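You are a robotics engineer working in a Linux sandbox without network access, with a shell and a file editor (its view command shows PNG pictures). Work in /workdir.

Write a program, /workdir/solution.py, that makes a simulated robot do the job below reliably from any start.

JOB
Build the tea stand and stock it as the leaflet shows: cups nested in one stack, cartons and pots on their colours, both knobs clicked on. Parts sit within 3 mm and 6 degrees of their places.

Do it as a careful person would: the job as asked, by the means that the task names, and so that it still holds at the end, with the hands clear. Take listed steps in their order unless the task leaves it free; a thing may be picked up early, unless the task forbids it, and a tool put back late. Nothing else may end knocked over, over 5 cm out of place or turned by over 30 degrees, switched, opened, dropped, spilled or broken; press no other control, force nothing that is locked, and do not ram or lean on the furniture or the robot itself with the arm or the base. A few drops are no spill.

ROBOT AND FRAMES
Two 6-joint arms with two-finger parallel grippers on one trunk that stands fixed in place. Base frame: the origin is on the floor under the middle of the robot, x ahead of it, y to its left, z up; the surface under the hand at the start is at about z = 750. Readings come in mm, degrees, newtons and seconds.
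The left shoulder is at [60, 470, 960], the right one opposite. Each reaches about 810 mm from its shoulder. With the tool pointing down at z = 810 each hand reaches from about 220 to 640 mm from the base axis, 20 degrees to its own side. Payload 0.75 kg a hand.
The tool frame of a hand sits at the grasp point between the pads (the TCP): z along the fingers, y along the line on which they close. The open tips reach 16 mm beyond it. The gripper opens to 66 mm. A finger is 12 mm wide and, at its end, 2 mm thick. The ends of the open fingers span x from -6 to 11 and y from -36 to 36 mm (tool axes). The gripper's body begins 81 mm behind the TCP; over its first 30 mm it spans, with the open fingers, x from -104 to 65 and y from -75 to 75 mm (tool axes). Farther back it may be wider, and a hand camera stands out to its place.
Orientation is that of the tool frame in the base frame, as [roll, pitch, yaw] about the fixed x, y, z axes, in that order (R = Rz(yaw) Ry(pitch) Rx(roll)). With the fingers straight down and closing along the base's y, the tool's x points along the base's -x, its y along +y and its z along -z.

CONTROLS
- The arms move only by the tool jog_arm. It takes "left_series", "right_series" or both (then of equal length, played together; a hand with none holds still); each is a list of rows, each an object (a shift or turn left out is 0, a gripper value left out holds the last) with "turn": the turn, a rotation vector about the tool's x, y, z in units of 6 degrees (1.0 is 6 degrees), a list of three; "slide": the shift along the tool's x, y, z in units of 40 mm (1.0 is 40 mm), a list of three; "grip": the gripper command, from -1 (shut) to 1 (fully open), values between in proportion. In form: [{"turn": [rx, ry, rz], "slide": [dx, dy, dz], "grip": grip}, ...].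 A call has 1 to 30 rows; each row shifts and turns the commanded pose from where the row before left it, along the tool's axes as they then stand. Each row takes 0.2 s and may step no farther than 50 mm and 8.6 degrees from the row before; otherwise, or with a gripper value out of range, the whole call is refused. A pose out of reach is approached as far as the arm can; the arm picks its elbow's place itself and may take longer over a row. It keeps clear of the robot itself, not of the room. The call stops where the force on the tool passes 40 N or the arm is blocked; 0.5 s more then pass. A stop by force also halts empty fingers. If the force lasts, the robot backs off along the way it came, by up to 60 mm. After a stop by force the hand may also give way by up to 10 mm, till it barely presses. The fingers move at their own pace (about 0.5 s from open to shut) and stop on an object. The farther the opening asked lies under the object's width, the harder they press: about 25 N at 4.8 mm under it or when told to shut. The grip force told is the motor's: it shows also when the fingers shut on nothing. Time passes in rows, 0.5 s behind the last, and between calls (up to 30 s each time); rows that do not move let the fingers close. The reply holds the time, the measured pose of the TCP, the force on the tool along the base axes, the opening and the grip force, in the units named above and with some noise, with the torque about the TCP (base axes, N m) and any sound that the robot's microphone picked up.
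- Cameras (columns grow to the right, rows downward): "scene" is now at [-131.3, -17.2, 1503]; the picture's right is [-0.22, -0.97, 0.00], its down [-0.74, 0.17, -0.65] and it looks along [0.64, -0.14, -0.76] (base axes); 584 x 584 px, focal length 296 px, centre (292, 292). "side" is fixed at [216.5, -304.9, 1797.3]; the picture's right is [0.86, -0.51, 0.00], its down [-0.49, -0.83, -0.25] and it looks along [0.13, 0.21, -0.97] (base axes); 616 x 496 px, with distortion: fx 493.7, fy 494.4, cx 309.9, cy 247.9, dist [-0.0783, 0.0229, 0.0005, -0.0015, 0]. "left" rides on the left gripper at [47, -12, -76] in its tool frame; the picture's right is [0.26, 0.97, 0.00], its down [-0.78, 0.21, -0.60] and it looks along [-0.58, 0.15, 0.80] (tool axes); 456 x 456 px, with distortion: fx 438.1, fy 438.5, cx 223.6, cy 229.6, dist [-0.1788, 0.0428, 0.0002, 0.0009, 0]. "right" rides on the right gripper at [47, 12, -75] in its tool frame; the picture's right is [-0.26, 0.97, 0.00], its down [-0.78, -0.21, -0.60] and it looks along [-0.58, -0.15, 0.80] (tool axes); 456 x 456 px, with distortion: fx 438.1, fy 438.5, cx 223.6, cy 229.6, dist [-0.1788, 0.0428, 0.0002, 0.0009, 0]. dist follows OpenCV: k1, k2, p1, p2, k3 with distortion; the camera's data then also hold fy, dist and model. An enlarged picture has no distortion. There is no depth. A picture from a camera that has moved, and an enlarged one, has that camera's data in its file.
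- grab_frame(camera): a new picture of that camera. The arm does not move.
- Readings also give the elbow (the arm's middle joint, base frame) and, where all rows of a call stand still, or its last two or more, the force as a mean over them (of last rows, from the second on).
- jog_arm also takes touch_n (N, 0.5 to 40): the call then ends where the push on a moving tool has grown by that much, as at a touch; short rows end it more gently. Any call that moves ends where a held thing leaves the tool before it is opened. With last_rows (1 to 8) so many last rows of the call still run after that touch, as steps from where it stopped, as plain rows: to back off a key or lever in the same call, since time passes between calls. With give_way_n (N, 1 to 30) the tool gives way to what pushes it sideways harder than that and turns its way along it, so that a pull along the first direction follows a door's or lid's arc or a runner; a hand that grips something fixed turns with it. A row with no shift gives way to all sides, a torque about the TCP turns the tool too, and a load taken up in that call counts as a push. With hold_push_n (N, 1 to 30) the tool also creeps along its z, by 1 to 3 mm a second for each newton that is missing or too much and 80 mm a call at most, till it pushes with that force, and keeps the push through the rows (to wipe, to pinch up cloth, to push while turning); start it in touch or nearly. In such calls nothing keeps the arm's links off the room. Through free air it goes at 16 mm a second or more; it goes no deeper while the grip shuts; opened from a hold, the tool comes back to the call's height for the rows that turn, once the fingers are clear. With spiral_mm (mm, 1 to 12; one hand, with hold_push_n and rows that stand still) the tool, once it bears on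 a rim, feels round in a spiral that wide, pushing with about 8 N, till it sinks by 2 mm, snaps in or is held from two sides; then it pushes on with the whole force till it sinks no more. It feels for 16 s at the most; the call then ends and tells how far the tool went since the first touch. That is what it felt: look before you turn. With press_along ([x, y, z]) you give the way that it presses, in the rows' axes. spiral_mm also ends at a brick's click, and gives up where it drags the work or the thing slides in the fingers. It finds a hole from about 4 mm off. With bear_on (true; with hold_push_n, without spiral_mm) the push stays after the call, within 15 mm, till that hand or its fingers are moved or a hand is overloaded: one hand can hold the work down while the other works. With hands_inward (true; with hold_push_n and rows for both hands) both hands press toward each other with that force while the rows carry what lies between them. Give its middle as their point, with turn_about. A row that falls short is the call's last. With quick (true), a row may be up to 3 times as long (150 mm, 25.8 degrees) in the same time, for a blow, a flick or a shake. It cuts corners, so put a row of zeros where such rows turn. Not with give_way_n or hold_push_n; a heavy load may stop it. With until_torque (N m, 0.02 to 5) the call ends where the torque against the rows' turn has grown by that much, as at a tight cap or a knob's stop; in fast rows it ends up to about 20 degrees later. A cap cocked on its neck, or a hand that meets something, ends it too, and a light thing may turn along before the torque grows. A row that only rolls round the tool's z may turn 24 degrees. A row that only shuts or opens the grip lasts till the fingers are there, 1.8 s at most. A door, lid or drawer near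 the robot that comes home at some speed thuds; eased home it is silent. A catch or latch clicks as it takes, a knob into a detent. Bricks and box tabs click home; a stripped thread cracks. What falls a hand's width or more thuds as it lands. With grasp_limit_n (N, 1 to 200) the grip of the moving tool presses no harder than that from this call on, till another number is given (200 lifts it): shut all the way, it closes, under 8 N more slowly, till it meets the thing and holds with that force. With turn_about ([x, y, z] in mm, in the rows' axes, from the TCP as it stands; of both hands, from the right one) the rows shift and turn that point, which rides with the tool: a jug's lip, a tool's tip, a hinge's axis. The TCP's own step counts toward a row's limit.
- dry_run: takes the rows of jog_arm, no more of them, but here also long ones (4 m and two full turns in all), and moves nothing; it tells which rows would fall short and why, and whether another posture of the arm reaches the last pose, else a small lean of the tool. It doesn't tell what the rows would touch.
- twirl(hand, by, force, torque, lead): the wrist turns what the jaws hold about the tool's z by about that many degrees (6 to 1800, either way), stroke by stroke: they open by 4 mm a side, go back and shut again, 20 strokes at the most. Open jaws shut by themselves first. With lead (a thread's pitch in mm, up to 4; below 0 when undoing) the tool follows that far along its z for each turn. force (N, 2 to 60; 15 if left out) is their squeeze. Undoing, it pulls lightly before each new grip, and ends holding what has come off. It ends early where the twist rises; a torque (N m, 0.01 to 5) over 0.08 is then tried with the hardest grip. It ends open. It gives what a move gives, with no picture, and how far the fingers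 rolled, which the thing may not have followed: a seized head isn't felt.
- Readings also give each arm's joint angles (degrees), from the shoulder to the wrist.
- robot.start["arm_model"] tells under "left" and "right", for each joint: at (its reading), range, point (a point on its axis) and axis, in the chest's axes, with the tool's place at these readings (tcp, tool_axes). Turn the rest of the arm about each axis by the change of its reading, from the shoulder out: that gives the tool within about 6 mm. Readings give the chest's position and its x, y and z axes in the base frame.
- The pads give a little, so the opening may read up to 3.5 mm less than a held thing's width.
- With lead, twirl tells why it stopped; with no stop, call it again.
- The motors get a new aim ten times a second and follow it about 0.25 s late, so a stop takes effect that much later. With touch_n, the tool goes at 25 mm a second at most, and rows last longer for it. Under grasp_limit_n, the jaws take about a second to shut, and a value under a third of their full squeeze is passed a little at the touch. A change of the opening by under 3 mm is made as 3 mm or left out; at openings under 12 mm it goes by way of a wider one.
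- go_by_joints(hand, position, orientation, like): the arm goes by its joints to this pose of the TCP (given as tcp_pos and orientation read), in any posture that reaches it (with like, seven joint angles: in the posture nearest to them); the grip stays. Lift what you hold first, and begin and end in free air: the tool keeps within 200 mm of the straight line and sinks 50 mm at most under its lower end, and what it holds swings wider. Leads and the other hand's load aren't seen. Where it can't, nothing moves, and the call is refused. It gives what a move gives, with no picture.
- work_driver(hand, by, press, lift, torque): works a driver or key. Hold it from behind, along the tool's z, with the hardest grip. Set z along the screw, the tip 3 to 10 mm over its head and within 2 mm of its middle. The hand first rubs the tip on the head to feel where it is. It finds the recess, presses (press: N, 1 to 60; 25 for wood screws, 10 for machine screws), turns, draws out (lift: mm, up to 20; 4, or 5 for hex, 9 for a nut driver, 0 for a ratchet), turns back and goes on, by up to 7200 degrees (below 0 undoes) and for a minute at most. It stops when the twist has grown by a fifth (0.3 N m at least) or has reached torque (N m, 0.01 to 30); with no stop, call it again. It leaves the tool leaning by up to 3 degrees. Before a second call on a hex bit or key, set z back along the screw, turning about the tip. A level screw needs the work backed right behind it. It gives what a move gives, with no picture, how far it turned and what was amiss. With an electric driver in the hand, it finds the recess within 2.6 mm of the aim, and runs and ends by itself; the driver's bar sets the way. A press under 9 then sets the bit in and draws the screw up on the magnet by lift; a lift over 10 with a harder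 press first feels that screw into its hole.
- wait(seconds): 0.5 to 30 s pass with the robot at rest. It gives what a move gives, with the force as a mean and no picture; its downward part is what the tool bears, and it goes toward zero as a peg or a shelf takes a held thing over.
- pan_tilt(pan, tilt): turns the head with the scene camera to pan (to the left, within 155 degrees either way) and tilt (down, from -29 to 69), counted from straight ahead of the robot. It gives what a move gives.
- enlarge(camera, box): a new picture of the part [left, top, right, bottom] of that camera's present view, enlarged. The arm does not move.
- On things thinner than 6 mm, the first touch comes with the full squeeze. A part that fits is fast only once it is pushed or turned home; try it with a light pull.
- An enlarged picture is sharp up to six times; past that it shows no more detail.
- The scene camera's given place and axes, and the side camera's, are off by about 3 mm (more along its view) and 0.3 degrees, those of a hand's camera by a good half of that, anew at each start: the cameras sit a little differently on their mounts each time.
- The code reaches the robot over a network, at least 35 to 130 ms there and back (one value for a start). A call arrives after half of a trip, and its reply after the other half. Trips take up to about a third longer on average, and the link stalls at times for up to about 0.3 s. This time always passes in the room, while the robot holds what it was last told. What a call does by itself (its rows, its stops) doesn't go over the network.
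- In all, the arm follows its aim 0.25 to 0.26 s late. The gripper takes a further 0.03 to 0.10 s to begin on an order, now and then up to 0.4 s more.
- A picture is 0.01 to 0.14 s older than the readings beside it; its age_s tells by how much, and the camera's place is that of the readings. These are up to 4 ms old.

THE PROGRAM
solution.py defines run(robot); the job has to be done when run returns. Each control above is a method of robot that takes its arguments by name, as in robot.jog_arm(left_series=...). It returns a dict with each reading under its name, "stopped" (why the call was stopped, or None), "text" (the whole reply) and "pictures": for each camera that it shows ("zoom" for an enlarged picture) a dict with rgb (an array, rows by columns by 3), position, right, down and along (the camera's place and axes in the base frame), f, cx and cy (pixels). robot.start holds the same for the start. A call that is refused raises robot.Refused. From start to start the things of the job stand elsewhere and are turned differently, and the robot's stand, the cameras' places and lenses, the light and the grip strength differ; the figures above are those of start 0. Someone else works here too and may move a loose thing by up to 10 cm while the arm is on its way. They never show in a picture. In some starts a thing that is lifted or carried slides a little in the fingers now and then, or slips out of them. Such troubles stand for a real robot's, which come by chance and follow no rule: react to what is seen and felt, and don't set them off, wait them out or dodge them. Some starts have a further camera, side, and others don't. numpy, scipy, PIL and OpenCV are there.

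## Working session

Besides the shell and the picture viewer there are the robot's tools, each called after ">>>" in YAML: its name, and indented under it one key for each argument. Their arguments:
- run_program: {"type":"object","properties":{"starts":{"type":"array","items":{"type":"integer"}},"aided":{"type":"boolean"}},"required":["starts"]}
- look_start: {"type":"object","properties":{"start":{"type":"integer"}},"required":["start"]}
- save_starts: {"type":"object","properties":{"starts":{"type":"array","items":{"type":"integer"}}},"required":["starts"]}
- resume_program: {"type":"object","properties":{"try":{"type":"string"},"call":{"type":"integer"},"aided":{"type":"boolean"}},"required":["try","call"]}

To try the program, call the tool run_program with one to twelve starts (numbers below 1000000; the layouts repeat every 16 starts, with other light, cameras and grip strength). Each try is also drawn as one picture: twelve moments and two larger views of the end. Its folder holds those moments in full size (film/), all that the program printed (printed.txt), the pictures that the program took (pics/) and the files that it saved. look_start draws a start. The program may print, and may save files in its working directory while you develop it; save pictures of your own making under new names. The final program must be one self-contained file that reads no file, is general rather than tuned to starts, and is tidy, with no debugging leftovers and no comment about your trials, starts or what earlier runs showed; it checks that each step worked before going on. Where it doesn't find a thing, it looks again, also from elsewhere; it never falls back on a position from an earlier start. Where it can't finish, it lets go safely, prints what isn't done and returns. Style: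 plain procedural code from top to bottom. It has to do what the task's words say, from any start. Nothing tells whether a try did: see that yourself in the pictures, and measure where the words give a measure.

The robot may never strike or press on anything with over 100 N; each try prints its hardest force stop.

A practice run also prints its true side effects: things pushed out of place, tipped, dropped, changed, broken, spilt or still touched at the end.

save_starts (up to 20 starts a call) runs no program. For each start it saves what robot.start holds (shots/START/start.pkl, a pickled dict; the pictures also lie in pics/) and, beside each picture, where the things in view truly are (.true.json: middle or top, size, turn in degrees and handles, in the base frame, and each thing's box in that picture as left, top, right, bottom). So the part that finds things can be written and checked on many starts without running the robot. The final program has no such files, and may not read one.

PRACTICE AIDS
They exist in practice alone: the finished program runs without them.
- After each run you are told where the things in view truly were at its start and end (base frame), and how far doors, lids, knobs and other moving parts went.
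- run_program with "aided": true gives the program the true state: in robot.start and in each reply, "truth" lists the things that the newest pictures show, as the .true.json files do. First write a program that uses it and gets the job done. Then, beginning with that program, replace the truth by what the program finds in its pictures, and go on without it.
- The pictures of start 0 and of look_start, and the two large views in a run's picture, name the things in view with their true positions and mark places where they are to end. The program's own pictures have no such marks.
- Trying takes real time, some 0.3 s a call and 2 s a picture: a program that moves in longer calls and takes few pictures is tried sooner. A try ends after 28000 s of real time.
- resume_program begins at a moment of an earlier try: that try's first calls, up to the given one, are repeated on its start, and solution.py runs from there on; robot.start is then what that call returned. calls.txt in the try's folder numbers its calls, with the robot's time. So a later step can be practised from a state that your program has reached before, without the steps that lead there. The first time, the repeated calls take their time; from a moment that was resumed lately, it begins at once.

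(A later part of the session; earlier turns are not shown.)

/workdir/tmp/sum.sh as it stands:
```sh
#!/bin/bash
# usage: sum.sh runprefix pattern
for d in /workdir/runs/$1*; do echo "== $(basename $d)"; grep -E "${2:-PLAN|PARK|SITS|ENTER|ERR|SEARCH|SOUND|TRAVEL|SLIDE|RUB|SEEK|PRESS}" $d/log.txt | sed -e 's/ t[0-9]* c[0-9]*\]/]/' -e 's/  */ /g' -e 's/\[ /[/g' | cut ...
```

```bash
cd /workdir; tmp/sum.sh 037 "CALIB|PARK|PLAN|grasp off|PICK|ENTER|SEAT|TAMP|AFTER|SOUND|SEARCH|SETBACK|ERR|SLIDE" 135 | grep -v "SEAT True"
```

```text
== 037_start17
[11] CALIB left 0.98 [1.1 -0.24 -3.1 0.23 -0.02 -0.06]
[20] CALIB right 0.89 [-1.48 1.7 -1.94 -0.01 -0.09 -0.04]
[49] SEARCH missing []
[50] PARK False
[50] PLAN cup cup 4 left cost 0.2 at [0. 0. 58.] w58 along [0.48 -0.12 -0.87]
[68] grasp off [-1.3 0.2 -0.1] w 56.3
[74] look 15 s0.94 r0.98 l0.80 corr 0.3 SLIDE [5.5 0. 1.6 0.4 -3.5 0.2] 0.86[44, 88, 70] at 
[74] PICK cup 4 True 56.0
[100] ENTER (0, 0) [0.38 -0.2 -0.7 0.16 -0.05 -0.01]
[104] look 18 s0.95 r0.94 l0.87 corr 0.3 SLIDE [2.2 -0.2 1.4 -0.2 -1.5 -0.1] 0.71[11, 47, 81] at [0.36 -0.74 0.16 -0.08 -0.95 -0.07] 
[110] AFTER True [0.15 -0.44 0.01 -0.2 0.26 0. ]
[110] PLAN cup cup 2 left cost 2.0 at [0. 0. 58.] w58 along [0.5 0. -0.87]
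[133] grasp off [-1.3 1.1 -2.6] w 56.7
[138] PICK cup 2 True 56.3
[157] ENTER (0, 0) [2.07 -0.8 1.17 -0.09 -0.34 -0.06]
[167] AFTER True [0.2 -0.14 1.72 -0.05 0.19 0. ]
[167] PLAN cup cup 5 left cost 2.1 at [0. 0. 58.] w58 along [0.48 0.14 -0.87]
[189] grasp off [-0.1 0.5 -1. ] w 56.3
[195] look 28 s0.91 r0.91 l0.67 corr 0.1 SLIDE [3. -2.2 2.1 -1.4 -2.8 -0.6] 0.71[36, 77, 67] at 
[195] PICK cup 5 True 55.6
[215] ENTER (0, 0) [2.34 -0.52 5.05 0.36 -1.14 0.03]
[225] AFTER True [0.57 2. 0.14 -0.44 0.45 -0. ]
[225] PLAN cup cup 3 left cost 2.1 at [0. 0. 58.] w58 along [-0.61 -0.62 -0.5 ]
[244] grasp off [-1. 0.3 0.3] w 56.7
[249] PICK cup 3 True 56.3
[272] ENTER (0, 0) [-0.91 0.36 -0.15 0.27 0.44 -0.31]
[282] AFTER True [0.21 -0.26 -0.5 -0.41 0.19 0. ]
[282] PLAN cup cup 1 left cost 1.8 at [0. 0. 58.] w58 along [0.86 0.01 -0.5 ]
[303] grasp off [0.2 -0.6 0.1] w 56.7
[307] PICK cup 1 True 56.3
[330] ENTER (0, 0) [-1.02 -1.42 -0.22 -0.8 1.16 -0.03]
[340] AFTER True [0.08 0.14 0.27 0.51 -0.38 0. ]
== 037_start24
[11] CALIB left 0.98 [0.14 -0.36 -3.51 0.09 -0.09 -0.06]
[19] CALIB right 0.91 [-1.76 0.98 -1.77 0.06 -0.04 0.03]
[47] SEARCH missing []
[65] grasp off [-1.4 -0.3 -1.8] w 23.0
[70] PICK rail True 23.0
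[86] ENTER (0, 0) [-0.59 0.08 -0.04 -0.02 0.51 -0.6 ]
[96] AFTER True [-0.86 0.19 -0.35 -0.45 -0.02 -0.66]
[96] PARK True
[96] PLAN cup cup 4 left cost 0.0 at [0. 0. 58.] w58 along [-0. -0. -1.]
[118] grasp off [0.1 0. -3.4] w 56.1
[123] look 21 s0.91 r0.52 l0.56 corr 0.4 SLIDE [-5.9 -0.7 -0.3 -0.4 -2.1 -0. ] 0.12[2, 11, 16] at POOR [('cup 4', (0.12), 240)]
[123] PICK cup 4 False 55.9
[126] look 24 s0.91 r0.50 l0.00 corr 0.0 SLIDE [-6.5 0.2 -1.4 0.1 0.8 -0. ] 0.11[3, 12, 0] at POOR [('cup 4', (0.11), 141)]
[126] SETBACK
[140] AFTER True [-1.68 0.52 0.13 -0.37 -0.42 0.01]
[140] PLAN cup cup 5 left cost 0.0 at [0. 0. 58.] w58 along [-0. -0.01 -1. ]
[161] grasp off [-0.4 0.4 0.2] w 57.0
[165] look 30 s0.86 r0.66 l0.64 corr 0.6 SLIDE [-11.4 -0.2 0.3 -0.2 5.9 -0. ] 0.13[6, 9, 18] at POOR [('cup 5', (0.13), 255)]
[165] PICK cup 5 False 56.4
[168] look 32 s0.85 r0.68 l0.00 corr 0.0 SLIDE [-11.1 -0.6 0.3 -0.4 5.5 -0. ] 0.12[7, 12, 0] at POOR [('cup 5', (0.12), 154)]
[168] SETBACK
[185] AFTER True [-5.04 -1.36 -0.11 -0.1 -0.31 -0.06]
[185] PLAN cup cup 1 left cost 0.0 at [0. 0. 58.] w58 along [-0. -0.01 -1. ]
[206] grasp off [-2.9 1.8 -1.7] w 55.9
[210] PICK cup 1 True 55.9
[220] ENTER (0, 0) [5.01 -0.84 36.91 -0.03 -0.9 -0. ]
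[242] ENTER (0, 0) [0.63 0.41 10.69 0.08 -1.07 -0.04]
[255] ENTER (0, 0.9) [0.07 0.64 13.08 0.08 -0.58 0.03]
[266] ENTER (0.9, -0.5) [2.8 -0.05 17.3 0.05 -0.37 0.09]
[292] ENTER (-0.9, -0.5) [1.02 0.17 -1.53 0.09 -0.54 -0.1 ]
[301] AFTER True [-0.94 -0.79 -0.03 -0.7 -0.23 0.01]
[301] PLAN cup cup 2 left cost 1.3 at [0. 0. 58.] w58 along [-0. -0.01 -1. ]
[324] grasp off [-0.7 0.3 -1.4] w 57.3
[328] look 55 s0.89 r0.71 l0.77 corr 0.5 SLIDE [-2.9 0.1 3.2 0.1 -0.3 0. ] 0.18[12, 13, 17] at POOR [('cup 2', (0.18), 228)]
[328] PICK cup 2 False 56.4
[331] look 57 s0.89 r0.73 l0.00 corr 0.0 SLIDE [-0.2 0.8 3.2 0.6 -1.5 0. ] 0.25[14, 15, 0] at POOR [('cup 2', (0.25), 118)]
[331] look 58 s0.90 r0.74 l0.00 corr 0.0 SLIDE [-3.7 -1.1 -0.9 -0.7 1.3 -0. ] 0.35[3, 30, 0] at POOR [('cup 2', (0.35), 95)]
[337] SEAT False
[337] SETBACK
[347] AFTER True [-1.56 -3.18 -0.21 0.23 -0.26 0. ]
[347] PLAN cup cup 3 left cost 1.4 at [0. 0. 58.] w58 along [-0. -0.01 -1. ]
[357] PICK cup 3 False 66.0
[357] PLAN cup cup 3 left cost 1.5 at [0. 0. 58.] w58 along [-0. -0.01 -1. ]
[367] PICK cup 3 False 66.0
[367] PLAN cup cup 2 left cost 1.5 at [0. 0. 58.] w58 along [0. -0.01 -1. ]
[377] PICK cup 2 False 66.0
[377] PLAN cup cup 5 left cost 1.5 at [0. 0. 58.] w58 along [-0. -0.01 -1. ]
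[397] grasp off [0.6 0.8 -0.4] w 54.3
[401] PICK cup 5 True 54.3
[417] ENTER (0, 0) [0.17 -1.32 -1.57 -0.66 -0.32 0.1 ]
[426] AFTER True [-0.07 0.31 -1.01 -0.24 -0.32 0. ]
[426] PLAN cup cup 4 left cost 0.9 at [0. 0. 58.] w58 along [-0. -0.01 -1. ]
[447] grasp off [-0.1 -0.6 -4. ] w 55.9
[452] PICK cup 4 True 55.9
[471] ENTER (0, 0) [0.58 0.07 1.02 0.89 0.38 -0.35]
[481] AFTER True [0.14 0.85 0.48 0.38 -0.21 -0.01]
[481] PLAN cup cup 2 left cost 1.8 at [0. 0. 58.] w58 along [-0. -0.01 -1. ]
[500] grasp off [-0.3 0.2 -2.6] w 56.1
[504] look 80 s0.86 r0.81 l0.63 corr 1.1 SLIDE [-3.8 -0.8 0.7 -0.6 0.6 -0. ] 0.16[3, 7, 27] at POOR [('cup 2', (0.16), 225)]
[504] look 81 s0.88 r0.89 l0.75 corr 1.3 SLIDE [-6.8 -2.1 -7.9 -1.4 3.3 0.1] 0.50[20, 50, 59] at POOR [('cup 2', (0.5), 259)]
[504] PICK cup 2 True 55.9
[510] SEAT False
[513] SETBACK
[525] AFTER True [1.09 -2.73 -0.08 0.14 -0.07 -0. ]
[525] PLAN cup cup 3 left cost 1.9 at [0. 0. 58.] w58 along [-0. -0.01 -1. ]
[546] grasp off [-0.6 -0.3 -0.2] w 54.3
[550] PICK cup 3 True 54.3
[569] ENTER (0, 0) [2. 0.97 -0.25 0.36 -0.52 0.01]
[578] AFTER True [0.64 0.17 0.11 -0.33 0.56 0.01]
[578] PLAN cup cup 2 left cost 1.4 at [0. 0. 58.] w58 along [-0. -0.01 -1. ]
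[600] grasp off [-0.1 -0.2 -0.8] w 54.3
[604] PICK cup 2 True 54.3
[614] ENTER (0, 0) [1.62 -2.42 54.38 -0.17 -0.23 0.16]
[631] ENTER (0, 0) [2.39 -1.3 35.73 -0.06 -0.67 0.07]
[641] ENTER (0, 0.9) [1.16 -1.57 24.64 -0.28 -0.51 -0.07]
[650] ENTER (0.9, -0.5) [5.04 -3.15 34.25 -0.9 -1.27 -0.05]
[660] ENTER (-0.9, -0.5) [3.22 -2.33 22.63 -1.06 -1.33 -0.3 ]
[664] look 106 s0.97 r0.94 l0.87 corr 0.5 SLIDE [3.7 -0.3 -0.7 -0.2 -3.5 0.1] 0.73[14, 46, 49] at [2.18 -0.59 22.04 -0.9 -3.86 -0.2 ] 
[678] ENTER (0, -1.7) [2.36 -0.53 22.18 -0.14 0.16 0.18]
[688] ENTER (1.5, 0.9) [3.29 -1.18 19.15 -0.5 -0.11 0.27]
[699] ENTER (-1.5, 0.9) [2.67 -1.1 9.68 -0.62 -0.13 0.02]
[708] AFTER True [0.98 -0.76 1.36 0.55 0.6 -0. ]
== 037_start26
[11] CALIB left 0.99 [-1.67 -0.14 3.26 0.03 0.03 -0.14]
[19] CALIB right 0.96 [-0.47 1.15 -2.33 0.07 -0.11 0.1 ]
[47] SEARCH missing []
[48] PARK False
[48] PLAN cup cup 4 left cost 0.2 at [0. 0. 58.] w58 along [0.43 -0.25 -0.87]
[70] grasp off [0.2 -0.8 -2.2] w 56.4
[75] look 15 s0.97 r0.89 l0.83 corr 0.6 SLIDE [4. 0.3 1.1 0.6 -1.6 0.2] 0.87[30, 71, 81] at 
[75] PICK cup 4 True 55.8
[106] ENTER (0, 0) [1.46 0.05 0.32 0.18 0.03 -0.07]
[116] AFTER True [0.4 -0.26 -0.13 -0.08 0.32 0.01]
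[116] PLAN cup cup 5 left cost 2.1 at [0. 0. 58.] w58 along [0.24 -0.44 -0.87]
[138] grasp off [-0.7 1.3 -1.9] w 54.9
[142] PICK cup 5 True 54.9
[155] ENTER (0, 0) [-1.27 0.68 -1.57 0.19 1.11 0.14]
[164] AFTER True [0.3 0.33 -0.04 -0.23 0.29 0. ]
[164] PLAN cup cup 3 left cost 2.1 at [0. 0. 58.] w58 along [-0.77 -0.2 -0.6 ]
[181] grasp off [0.4 -0.1 -5.3] w 54.6
[186] PICK cup 3 True 54.6
[201] ENTER (0, 0) [-1.09 -0.61 2.73 -1.1 0.66 -0.14]
[212] AFTER True [0.01 -0.92 -0.92 -0.43 0.06 -0. ]
[212] PLAN cup cup 2 left cost 1.6 at [0. 0. 58.] w58 along [-0.21 -0.77 -0.6 ]
[231] grasp off [1.4 -0.9 -3.7] w 56.1
[236] PICK cup 2 True 56.1
[255] ENTER (0, 0) [-1.34 -0.3 1.91 0.82 0.76 0.23]
[265] AFTER True [0.5 -0.41 -0.72 -0.52 0.56 0. ]
[265] PLAN cup cup 1 left cost 1.7 at [0. 0. 58.] w58 along [0.86 -0.01 -0.51]
[287] grasp off [0.7 -0.7 -0.8] w 54.2
[291] PICK cup 1 True 54.2
[315] ENTER (0, 0) [-0.8 0.35 -1.55 0.6 0.27 0.09]
[326] AFTER True [0.86 -0.02 -1.16 -0.21 -0.04 0. ]
```

```bash
cd /workdir && ls && wc -l src/*.py && cat src/00_head.py src/10_geometry.py src/20_parts.py
```

```text
build.sh
dev.py
mont.py
pics
runs
shots
solution.py
src
src_old1
src_old2
src_old3
start0
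tmp
    41 src/00_head.py
   217 src/10_geometry.py
   116 src/20_parts.py
   317 src/30_vision.py
   139 src/40_arm.py
   132 src/45_path.py
   272 src/50_look.py
   147 src/60_plan.py
   319 src/70_handle.py
   203 src/80_job.py
    58 src/base0.py
    40 src/e1.py
    17 src/e10.py
    20 src/e11.py
    39 src/e12.py
    19 src/e13.py
    33 src/e14.py
    14 src/e15.py
    23 src/e16.py
    15 src/e17.py
    47 src/e2.py
    29 src/e3.py
    15 src/e4.py
    37 src/e5.py
    21 src/e6.py
    31 src/e7.py
    19 src/e8.py
    24 src/e9.py
   118 src/wrap.py
  2522 total
"""Builds the tea stand of the leaflet and stocks it."""
import itertools

import cv2
import numpy as np
from numpy.linalg import norm
from scipy.spatial import ConvexHull

EDGE_STEP = 1.5          # mm between the points that stand for an edge
ROUND_EDGE = 500         # edges numbered from here on are outlines of round faces
DARK = 6.0               # added to pixel values before their logarithm is taken
SHADE = 0.65             # the share of a change in brightness that is put down to light and shade
SEEN = 0.3               # the share of its edges by which a thing counts as seen
CELL = 4                 # pixels along the side of a cell in the search for things
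UP = np.array([0.0, 0.0, 1.0])
SAG = 3.0                # mm that the tool hangs below its aim
TOOL_PLAY = np.array([0.35, 0.35, 0.35, 0.1, 0.1, 0.1])       # what the arm's model leaves unexplained
LOW_JOINTS = np.array([-160, -85, 19, -165, 14, -166])
HIGH_JOINTS = np.array([160, 78, 150, 165, 120, 166])
RELIEF_CORNER, RELIEF_PITCH, RELIEF_CELLS = np.array([100.0, -800.0]), 1.5, (600, 1068)
MARGINS = np.array([1.5, 4.5, 9.0, 18.0])
SAFE_HEIGHT = 25.0       # mm that the hand and its load keep above all things on their way
PAD = np.array([2.5, 0.0, 8.0])                        # the middle of the pads' ends, in the tool's axes
HOVER = 26.0             # mm above the first touch from which the hand comes down
RELEASE = 10.0           # mm by which the fingers open to let go
SLACK_UP, SLACK_DOWN = -7.0, 5.5       # mm that the tool stays above its aim after rising and after sinking
FRICTION = np.array([0, 1.0, 0.85, 0, 0.25, 0])       # degrees that a joint's aim turns back before the joint follows
AGILITY = np.array([0.002, 0.1, 0.002, 1, 1, 1])      # how readily each joint takes on a fine correction
PECKS = ((0, 0), (0, 0), (0, 0.9), (0.9, -0.5), (-0.9, -0.5), (0, -1.7), (1.5, 0.9), (-1.5, 0.9))       # mm aside, try by try
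STIFFNESS = np.array([80, 80, 80, 10, 10, 10])       # N m for each radian by which a joint is off its aim
CUP_GRIP = 56.0          # mm of opening that holds a cup lightly
CUP_WIDTH = 57.6         # mm of opening below which a cup turns oval
EDGE_PLAY = {"black": 0.5, "white": 0.2, "cup": 0.25, "knob": 0.2, "green": 0.2, "red": 0.2, "yellow": 0.2}     # mm; else 0.1
SURVEY_LOOKS = (((250, -120, 400), (80, 0, 20)), ((100, -260, 350), (40, -70, 20)), ((330, -60, 420), (260, -30, 0)))

STATE = {"covariance": np.zeros((0, 0)), "snaps": 0}     # also the robot, its last reply and the scene camera
FRAMES = []                                  # every pose that is estimated
ARMS = {}
THINGS = {}


# ---------------------------------------------------------------- poses (4 x 4 matrices; mm and degrees)

def pose(position=(0, 0, 0), rotation=None):
    T = np.eye(4)
    T[:3, 3] = position
    if rotation is not None:
        T[:3, :3] = rotation
    return T


def turn(vector):
    """Rotation matrix of a rotation vector."""
    return cv2.Rodrigues(np.radians(np.asarray(vector, float)))[0]


def turn_vector(R):
    sine = np.array([R[2, 1] - R[1, 2], R[0, 2] - R[2, 0], R[1, 0] - R[0, 1]]) / 2
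    size, cosine = norm(sine), (np.trace(R) - 1) / 2
    if size < 1e-4:
        return np.degrees(sine if cosine > 0 else cv2.Rodrigues(np.ascontiguousarray(R))[0].ravel())
    return np.degrees(sine / size * np.arctan2(size, cosine))


def step(change):
    """Pose of six numbers: a shift and a rotation vector."""
    return pose(change[:3], turn(change[3:]))


def difference(A, B):
    """The six numbers that lead from pose A to pose B, in A's axes."""
    D = inverse(A) @ B
    return np.r_[D[:3, 3], turn_vector(D[:3, :3])]


def inverse(T):
    return pose(-T[:3, :3].T @ T[:3, 3], T[:3, :3].T)


def apply(T, points):
    return np.asarray(points, float) @ T[:3, :3].T + T[:3, 3]


def flat(x, y, z, yaw=0.0):
    return pose((x, y, z), turn((0, 0, yaw)))


def shifted(T, by):
    return pose(T[:3, 3] + by, T[:3, :3])


def unit(v):
    v = np.asarray(v, float)
    return v / np.maximum(norm(v, axis=-1, keepdims=True), 1e-12)


def yaw_of(T):
    return np.degrees(np.arctan2(T[1, 0], T[0, 0]))


def tilt_of(T):
    return np.degrees(np.arccos(np.clip(T[2, 2], -1, 1)))


def nearest_rotation(axes):
    u, _, v = np.linalg.svd(np.array(axes, float).T)
    return u @ v


def tool_pose(position, along, x_toward):
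    z = unit(along)
    x = unit(np.asarray(x_toward, float) - z * np.dot(x_toward, z))
    return pose(position, np.c_[x, np.cross(z, x), z])


# ---------------------------------------------------------------- convex solids, from which all shapes are made

def hull(corners, colour=None, lines=(), holes=()):
    """A convex solid. One without a colour only hides what is behind it."""
    corners = np.asarray(corners, float)
    planes = np.unique(np.round(ConvexHull(corners).equations, 5), axis=0)
    return dict(normals=planes[:, :3], offsets=-planes[:, 3], cone=None, corners=corners,
                colour=colour, shading=0.38, lines=list(lines), rings=[], holes=list(holes))


def prism(outline, y0, y1, colour=None, holes=()):
    """A convex outline in x and z, drawn out along y."""
    front, back = ([(x, y, z) for x, z in outline] for y in (y0, y1))
    lines = list(zip(front, back)) + [(side[i - 1], side[i]) for side in (front, back) for i in range(len(side))]
    return hull(front + back, colour, lines, holes)


def block(x, y, z, colour=None, holes=()):
    return prism([(x[0], z[0]), (x[1], z[0]), (x[1], z[1]), (x[0], z[1])], y[0], y[1], colour, holes)


def drum(x, y, z, radii, colour=None, holes=(), shading=0.38):
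    """An upright cylinder or cone, with one radius for each of its two heights."""
    slope = (radii[1] - radii[0]) / (z[1] - z[0])
    corners = [(x + r * np.cos(a), y + r * np.sin(a), h) for r, h in zip(radii, z) for a in np.arange(12) * np.pi / 6]
    return dict(normals=np.array([[0, 0, -1.0], [0, 0, 1.0]]), offsets=np.array([-z[0], z[1]], float),
                cone=(x, y, radii[0] - slope * z[0], slope), corners=np.array(corners), colour=colour, shading=shading,
                lines=[], rings=[(x, y, h, r) for h, r in zip(z, radii)], holes=list(holes))


def shape(solids):
    """Several solids as one body, with points along all their edges."""
    points, tangents, edges = [np.zeros((0, 3))], [np.zeros((0, 3))], [np.zeros(0, int)]
    for piece in [p for s in solids for p in [s] + s["holes"] if p["colour"] is not None]:
        for a, b in piece["lines"]:
            span = np.subtract(b, a)
            count = int(norm(span) / EDGE_STEP)
            if count > 1:
                points.append(a + np.outer((np.arange(count) + 0.5) / count, span))
                tangents.append(np.tile(unit(span), (count, 1)))
                edges.append(np.full(count, len(edges)))
        for x, y, z, r in piece["rings"]:
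            a = np.linspace(0, 2 * np.pi, 4 * int(np.pi * r / EDGE_STEP / 2), endpoint=False)
            points.append(np.c_[x + r * np.cos(a), y + r * np.sin(a), z + 0 * a])
            tangents.append(np.c_[-np.sin(a), np.cos(a), 0 * a])
            edges.append(np.full(len(a), len(edges)))
    corners = np.vstack([s["corners"] for s in solids])
    low, high = corners.min(0), corners.max(0)
    return dict(solids=solids, points=np.vstack(points), tangents=np.vstack(tangents), edges=np.concatenate(edges),
                corners=corners, low=low, high=high, middle=(low + high) / 2, radius=norm(high - low) / 2 + 2, stretch=np.ones(3))


def crossing(solid, origin, rays):
    """Where rays enter and leave a convex solid, and by which faces (-1: the round one)."""
    rate = solid["normals"] @ rays.T
    rate[rate == 0] = 1e-12
    t = (solid["offsets"] - solid["normals"] @ origin)[:, None] / rate
    entering, leaving = np.where(rate < 0, t, -np.inf), np.where(rate > 0, t, np.inf)
    face_in, face_out = entering.argmax(0), leaving.argmin(0)
    t_in, t_out = entering.max(0), leaving.min(0)
    if solid["cone"]:
        x, y, radius, slope = solid["cone"]
        start = np.array([origin[0] - x, origin[1] - y, radius + slope * origin[2]])
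        way, sign = rays * (1, 1, slope), np.array([1, 1, -1])
        a, b, c = way ** 2 @ sign + 1e-12, way @ (start * sign), start ** 2 @ sign
        root = np.sqrt(np.maximum(b * b - a * c, 0))
        first, second = (-b - root) / a, (-b + root) / a
        first = np.where((a < 0) & (way[:, 2] < 0), -np.inf, np.where(b * b < a * c, np.inf, first))
        second = np.where((a < 0) & (way[:, 2] > 0), np.inf, second)
        face_in, face_out = np.where(first > t_in, -1, face_in), np.where(second < t_out, -1, face_out)
        t_in, t_out = np.maximum(t_in, first), np.minimum(t_out, second)
    return t_in, t_out, face_in, face_out


def face_normals(solid, faces, points):
    normals = solid["normals"][faces]
    if solid["cone"]:
        x, y, _, slope = solid["cone"]
        around = unit(np.c_[unit(points[:, :2] - (x, y)), np.full(len(points), -slope)])
        normals = np.where(faces[:, None] < 0, around, normals)
    return normals


def cast(bodies, origin, rays):
    """Distance, body and expected log colour that each unit ray meets. Bodies are (shape, pose) pairs."""
    depth, owner = np.full(len(rays), 1e5), np.full(len(rays), -1)
    colour = np.full((len(rays), 3), np.nan)
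    for index, (body, T) in enumerate(bodies):
        centre = apply(T, body["middle"]) - origin
        near = np.flatnonzero(centre @ centre - (rays @ centre) ** 2 < body["radius"] ** 2)
        if not len(near):
            continue
        start, ways = (v @ T[:3, :3] / body["stretch"] for v in (origin - T[:3, 3], rays[near]))
        for solid in body["solids"]:
            t, t_out, face, _ = crossing(solid, start, ways)
            hit = np.flatnonzero((t < t_out) & (t > 0) & (t < depth[near]))
            if not len(hit):
                continue
            t, t_out, way = t[hit], t_out[hit], ways[hit]
            normal = face_normals(solid, face[hit], start + t[:, None] * way)
            paint = np.tile(np.array(solid["colour"] or (np.nan,) * 3, float), (len(hit), 1))
            for hole in solid["holes"]:
                h_in, h_out, _, h_face = crossing(hole, start, way)
                inside = np.flatnonzero((h_in < t + 0.02) & (t < h_out))
                if len(inside):
                    t[inside] = h_out[inside]
                    normal[inside] = -face_normals(hole, h_face[inside], start + t[inside, None] * way[inside])
                    paint[inside] = hole["colour"] or np.nan
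            seen = (t < t_out - 0.02) & (t < depth[near[hit]])
            where = near[hit[seen]]
            depth[where], owner[where] = t[seen], index
            colour[where] = np.log(paint[seen] * (1 + solid["shading"] * (normal[seen] @ T[2, :3] - 1))[:, None] + DARK)
    return depth, owner, colour


def distance_to(body, T, points):
    """How far the points are from a body, at least; below zero inside. Holes count as filled."""
    local = (points - T[:3, 3]) @ T[:3, :3]
    best = np.full(len(points), np.inf)
    for solid in body["solids"]:
        beyond = (solid["normals"] @ local.T - solid["offsets"][:, None]).max(0)
        if solid["cone"]:
            x, y, radius, slope = solid["cone"]
            beyond = np.maximum(beyond, np.hypot(local[:, 0] - x, local[:, 1] - y) - radius - slope * local[:, 2])
        best = np.minimum(best, beyond)
    return best



def skin(body, pitch=6.0):
    """Points all over the surface of a body, by which it is tested against others."""
    if "skin" not in body:
        points = []
        for solid in body["solids"]:
            for a, b, c in solid["corners"][ConvexHull(solid["corners"]).simplices]:
                count = int(max(norm(b - a), norm(c - a), norm(c - b)) / (0.6 * pitch)) + 1
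                u, v = np.array(np.triu_indices(count + 1)) / count
                points.append(a + np.outer(u, b - a) + np.outer(1 - v, c - a))
        points = np.vstack(points)
        first = np.unique(np.round(points / pitch), axis=0, return_index=True)[1]
        body["skin"] = np.vstack([body["corners"], points[first]])
    return body["skin"]

# ---------------------------------------------------------------- the kit (origin at the foot, x along the long side)

WALNUT, BIRCH, TEAL, OAK = (74, 51, 35), (106, 90, 58), (38, 59, 60), (101, 93, 69)
GROOVE, RECESS, CUP_BROWN, CUP_WHITE, FINGER_GREY = (32, 20, 12), (53, 37, 26), (54, 38, 23), (135, 135, 128), (17, 17, 18)
PAINT = {"green": (37, 82, 47), "red": (98, 38, 33), "yellow": (127, 105, 29), "white": (120, 122, 120), "black": (22, 25, 27)}
TRAY_Z, TABLE_Z = 755.0, 750.0
DECK, GROOVE_DEPTH, RECESS_DEPTH = 26.0, 8.0, 8.0
WALL_Y, DIVIDER_X, PANEL_X, CUP_X = 42.0, 45.0, 135.0, -90.0
CUP_PITCH = 13.3
CARTONS, POTS, PLATES = ("green", "red", "yellow"), ("white", "black"), ("divider", "panel")
POCKET_X = {"green": -27.0, "red": 0.0, "yellow": 27.0, "white": 69.6, "black": 110.6}


def base_shape():
    floor = DECK - RECESS_DEPTH
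    holes = [block((-150.5, 150.5), (y - 3.25, y + 3.25), (DECK - GROOVE_DEPTH, DECK), GROOVE) for y in (-WALL_Y, WALL_Y)]
    holes.append(drum(CUP_X, 0, (floor, DECK), (24.75, 24.75), RECESS))
    marks = []
    for colour, x in POCKET_X.items():
        if colour in POTS:
            holes.append(drum(x, 0, (floor, DECK), (17.75, 17.75), RECESS))
        else:
            holes.append(block((x - 11.75, x + 11.75), (-28.75, 28.75), (floor, DECK), RECESS))
        radius = 12 if colour in POTS else 9
        marks.append(drum(x, 0, (floor, floor + 0.3), (radius, radius), PAINT[colour]))
    return shape([block((-160, 160), (-60, 60), (12, DECK), WALNUT, holes), block((-158, 158), (-56, 56), (0, 12))] + marks)


def wall_shape():
    ends = [-150] + [x + side * 3.3 for x in (-PANEL_X, -DIVIDER_X, DIVIDER_X, PANEL_X) for side in (-1, 1)] + [150]
    teeth = [prism([(a, 36), (b, 36), (b, 54), (b - 2, 56), (a + 2, 56), (a, 54)], -3, 3, BIRCH)
             for a, b in zip(ends[::2], ends[1::2])]
    return shape([block((-150, 150), (-3, 3), (0, 36), BIRCH)] + teeth)


def cross_plate(half_outline, more=()):
    """A plate with two slots from below, which straddle the long walls."""
    outline = half_outline + [(-x, z) for x, z in half_outline[::-1]]
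    ends = [-58, -WALL_Y - 3.3, -WALL_Y + 3.3, WALL_Y - 3.3, WALL_Y + 3.3, 58]
    legs = [prism([(a + 1.5, 0), (b - 1.5, 0), (b, 1.5), (b, 24.5), (a, 24.5), (a, 1.5)], -3, 3, BIRCH)
            for a, b in zip(ends[::2], ends[1::2])]
    return shape([prism([(-58, 24.5), (58, 24.5)] + outline, -3, 3, BIRCH)] + legs + list(more))


def tray_shape():
    """The tray with its holders, the table and the leaflet, seen from where the base lies when it is delivered."""
    solids = [block((-368, 368), (-185, 125), (-5, 0), TEAL), block((-650, 650), (-215, 520), (-30, -5), OAK)]
    solids += [block((x - 8, x + 8), (y - 8.5, y + 8.5), (0, 10)) for x in (-110, 110) for y in (-93, -146)]
    solids += [block((x - 9.5, x + 9.5), (21, 81), (0, 12)) for x in (205, 245, 285, 325)]
    solids += [block((x - 4, x + 4), (88, 118), (0, 16)) for x in (-90, 90)]
    solids += [block((x - 4, x + 4), (-190, 130), (-5, 5)) for x in (-368, 368)]
    solids += [block((-372, 372), (y - 4, y + 4), (-5, 5)) for y in (-186, 126)]
    solids.append(hull([(x, y, z) for x in (-245, 195) for y, z in ((195, -5), (400, -5), (335, 265))]))
    for solid in solids:
        solid["lines"] = []
    return shape(solids)


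SHAPES = {
    "base": base_shape(),
    "wall": wall_shape(),
    "tray": tray_shape(),
    "divider": cross_plate([(58, 60), (52, 66)]),
    "panel": cross_plate([(58, 60), (20, 131), (14, 135)], [drum(0, 0, (135, 157), (3, 3), WALNUT)]),
    "rail": shape([block((-155, 155), (-12, 12), (0, 10), WALNUT,
                         [drum(x, 0, (0, 10), (4, 4), GROOVE) for x in (-PANEL_X, PANEL_X)])]),
    "cup": shape([drum(0, 0, (0, 60), (22.5, 29.6), CUP_BROWN, [drum(0, 0, (4, 60), (22.5, 28.9))]),
                  drum(0, 0, (60, 61.8), (30.7, 30.7), CUP_WHITE, [drum(0, 0, (60, 61.8), (28.9, 28.9))], shading=0)]),
    "knob": shape([drum(0, 0, (0, 15.5), (9.9, 9.9), PAINT["red"]), drum(0, 0, (15.5, 20), (9.9, 7), PAINT["red"], shading=0.75)]),
}
for name in CARTONS:
    SHAPES[name] = shape([block((-28, 28), (-11, 11), (0, 78), PAINT[name])])
for name in POTS:
    radius = 16.6 if name == "black" else 17       # the black one mirrors its surroundings along its outline
    SHAPES[name] = shape([drum(0, 0, (0, 70), (radius, radius), PAINT[name], [drum(0, 0, (3, 70), (15.3, 15.3))]),
                          drum(0, 0, (70, 100), (13.5, 16))])
for name, body in SHAPES.items():
    body["round"] = name in ("cup", "knob") + POTS
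    body["height"] = 70 if name in POTS else body["high"][2]
    body["colours"] = [solid["colour"] for solid in body["solids"] if solid["colour"]]
SHAPES["black"]["colours"] += [(22, 33, 33), (62, 50, 32)]       # the tray mirrored in it, and its stirrers

# Each part by name, with its kind and, if it comes in a holder, its place on the tray.
PARTS = [("base", "base", None), ("near wall", "wall", flat(0, -145.7, 0)), ("far wall", "wall", flat(0, -92.8, 0)),
         ("first divider", "divider", flat(205.5, 51.1, 0, 90)), ("second divider", "divider", flat(245.5, 51.1, 0, 90)),
         ("first panel", "panel", flat(285.5, 51.1, 0, 90)), ("second panel", "panel", flat(325.5, 51.1, 0, 90)),
         ("rail", "rail", flat(0, 103, 16))]
PARTS += [(colour + " carton", colour, None) for colour in CARTONS]
PARTS += [("cup %d" % number, "cup", None) for number in range(1, 6)]
PARTS += [(colour + " pot", colour, None) for colour in POTS]
PARTS += [("knob %d" % number, "knob", None) for number in (1, 2)]


def finger_shape(side):
    """A finger, from its inner face at the tip. Only the edges that the hand's camera sees are marked."""
    def section(z, x, y):
        return [(a, side * b, z) for a in x for b in y]

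    tip, waist = section(15.27, (-1.67, 8.08), (0, 2.5)), section(-20.7, (-14.47, 15.42), (3.53, 17.68))
    lines = [(tip[0], waist[0]), (tip[3], waist[3]), (tip[0], tip[2])]
    return shape([hull(tip + waist, FINGER_GREY, lines),
                  hull(waist + section(-60, (-28, 29), (5, 30)) + section(-75, (-20, 20), (5, 28)))])


def palm_shape(side):
    """The gripper behind its fingers, with the cameras on it and the wrist."""
    rail = [(x, y, z) for z in (-72, -103) for sx in (-1, 1) for sy in (-1, 1) for x, y in ((33 * sx, 45 * sy), (20 * sx, 76 * sy))]
    return shape([hull(rail), block((33, 68), sorted((-side * 2, -side * 22)), (-100, -74)),
                  block((-107, -33), (-26, 26), (-140, -92)), block((-33, 33), (-33, 33), (-225, -103))])


FINGER_SHAPES = [finger_shape(side) for side in (1, -1)]
FOREARM = shape([block((-25, 25), (-48, 48), (-70, 22)), block((-26, 26), (-30, 30), (-320, -70))])
UPPER_ARM = shape([block((-70, 35), (-55, 55), (-40, 330))])
```

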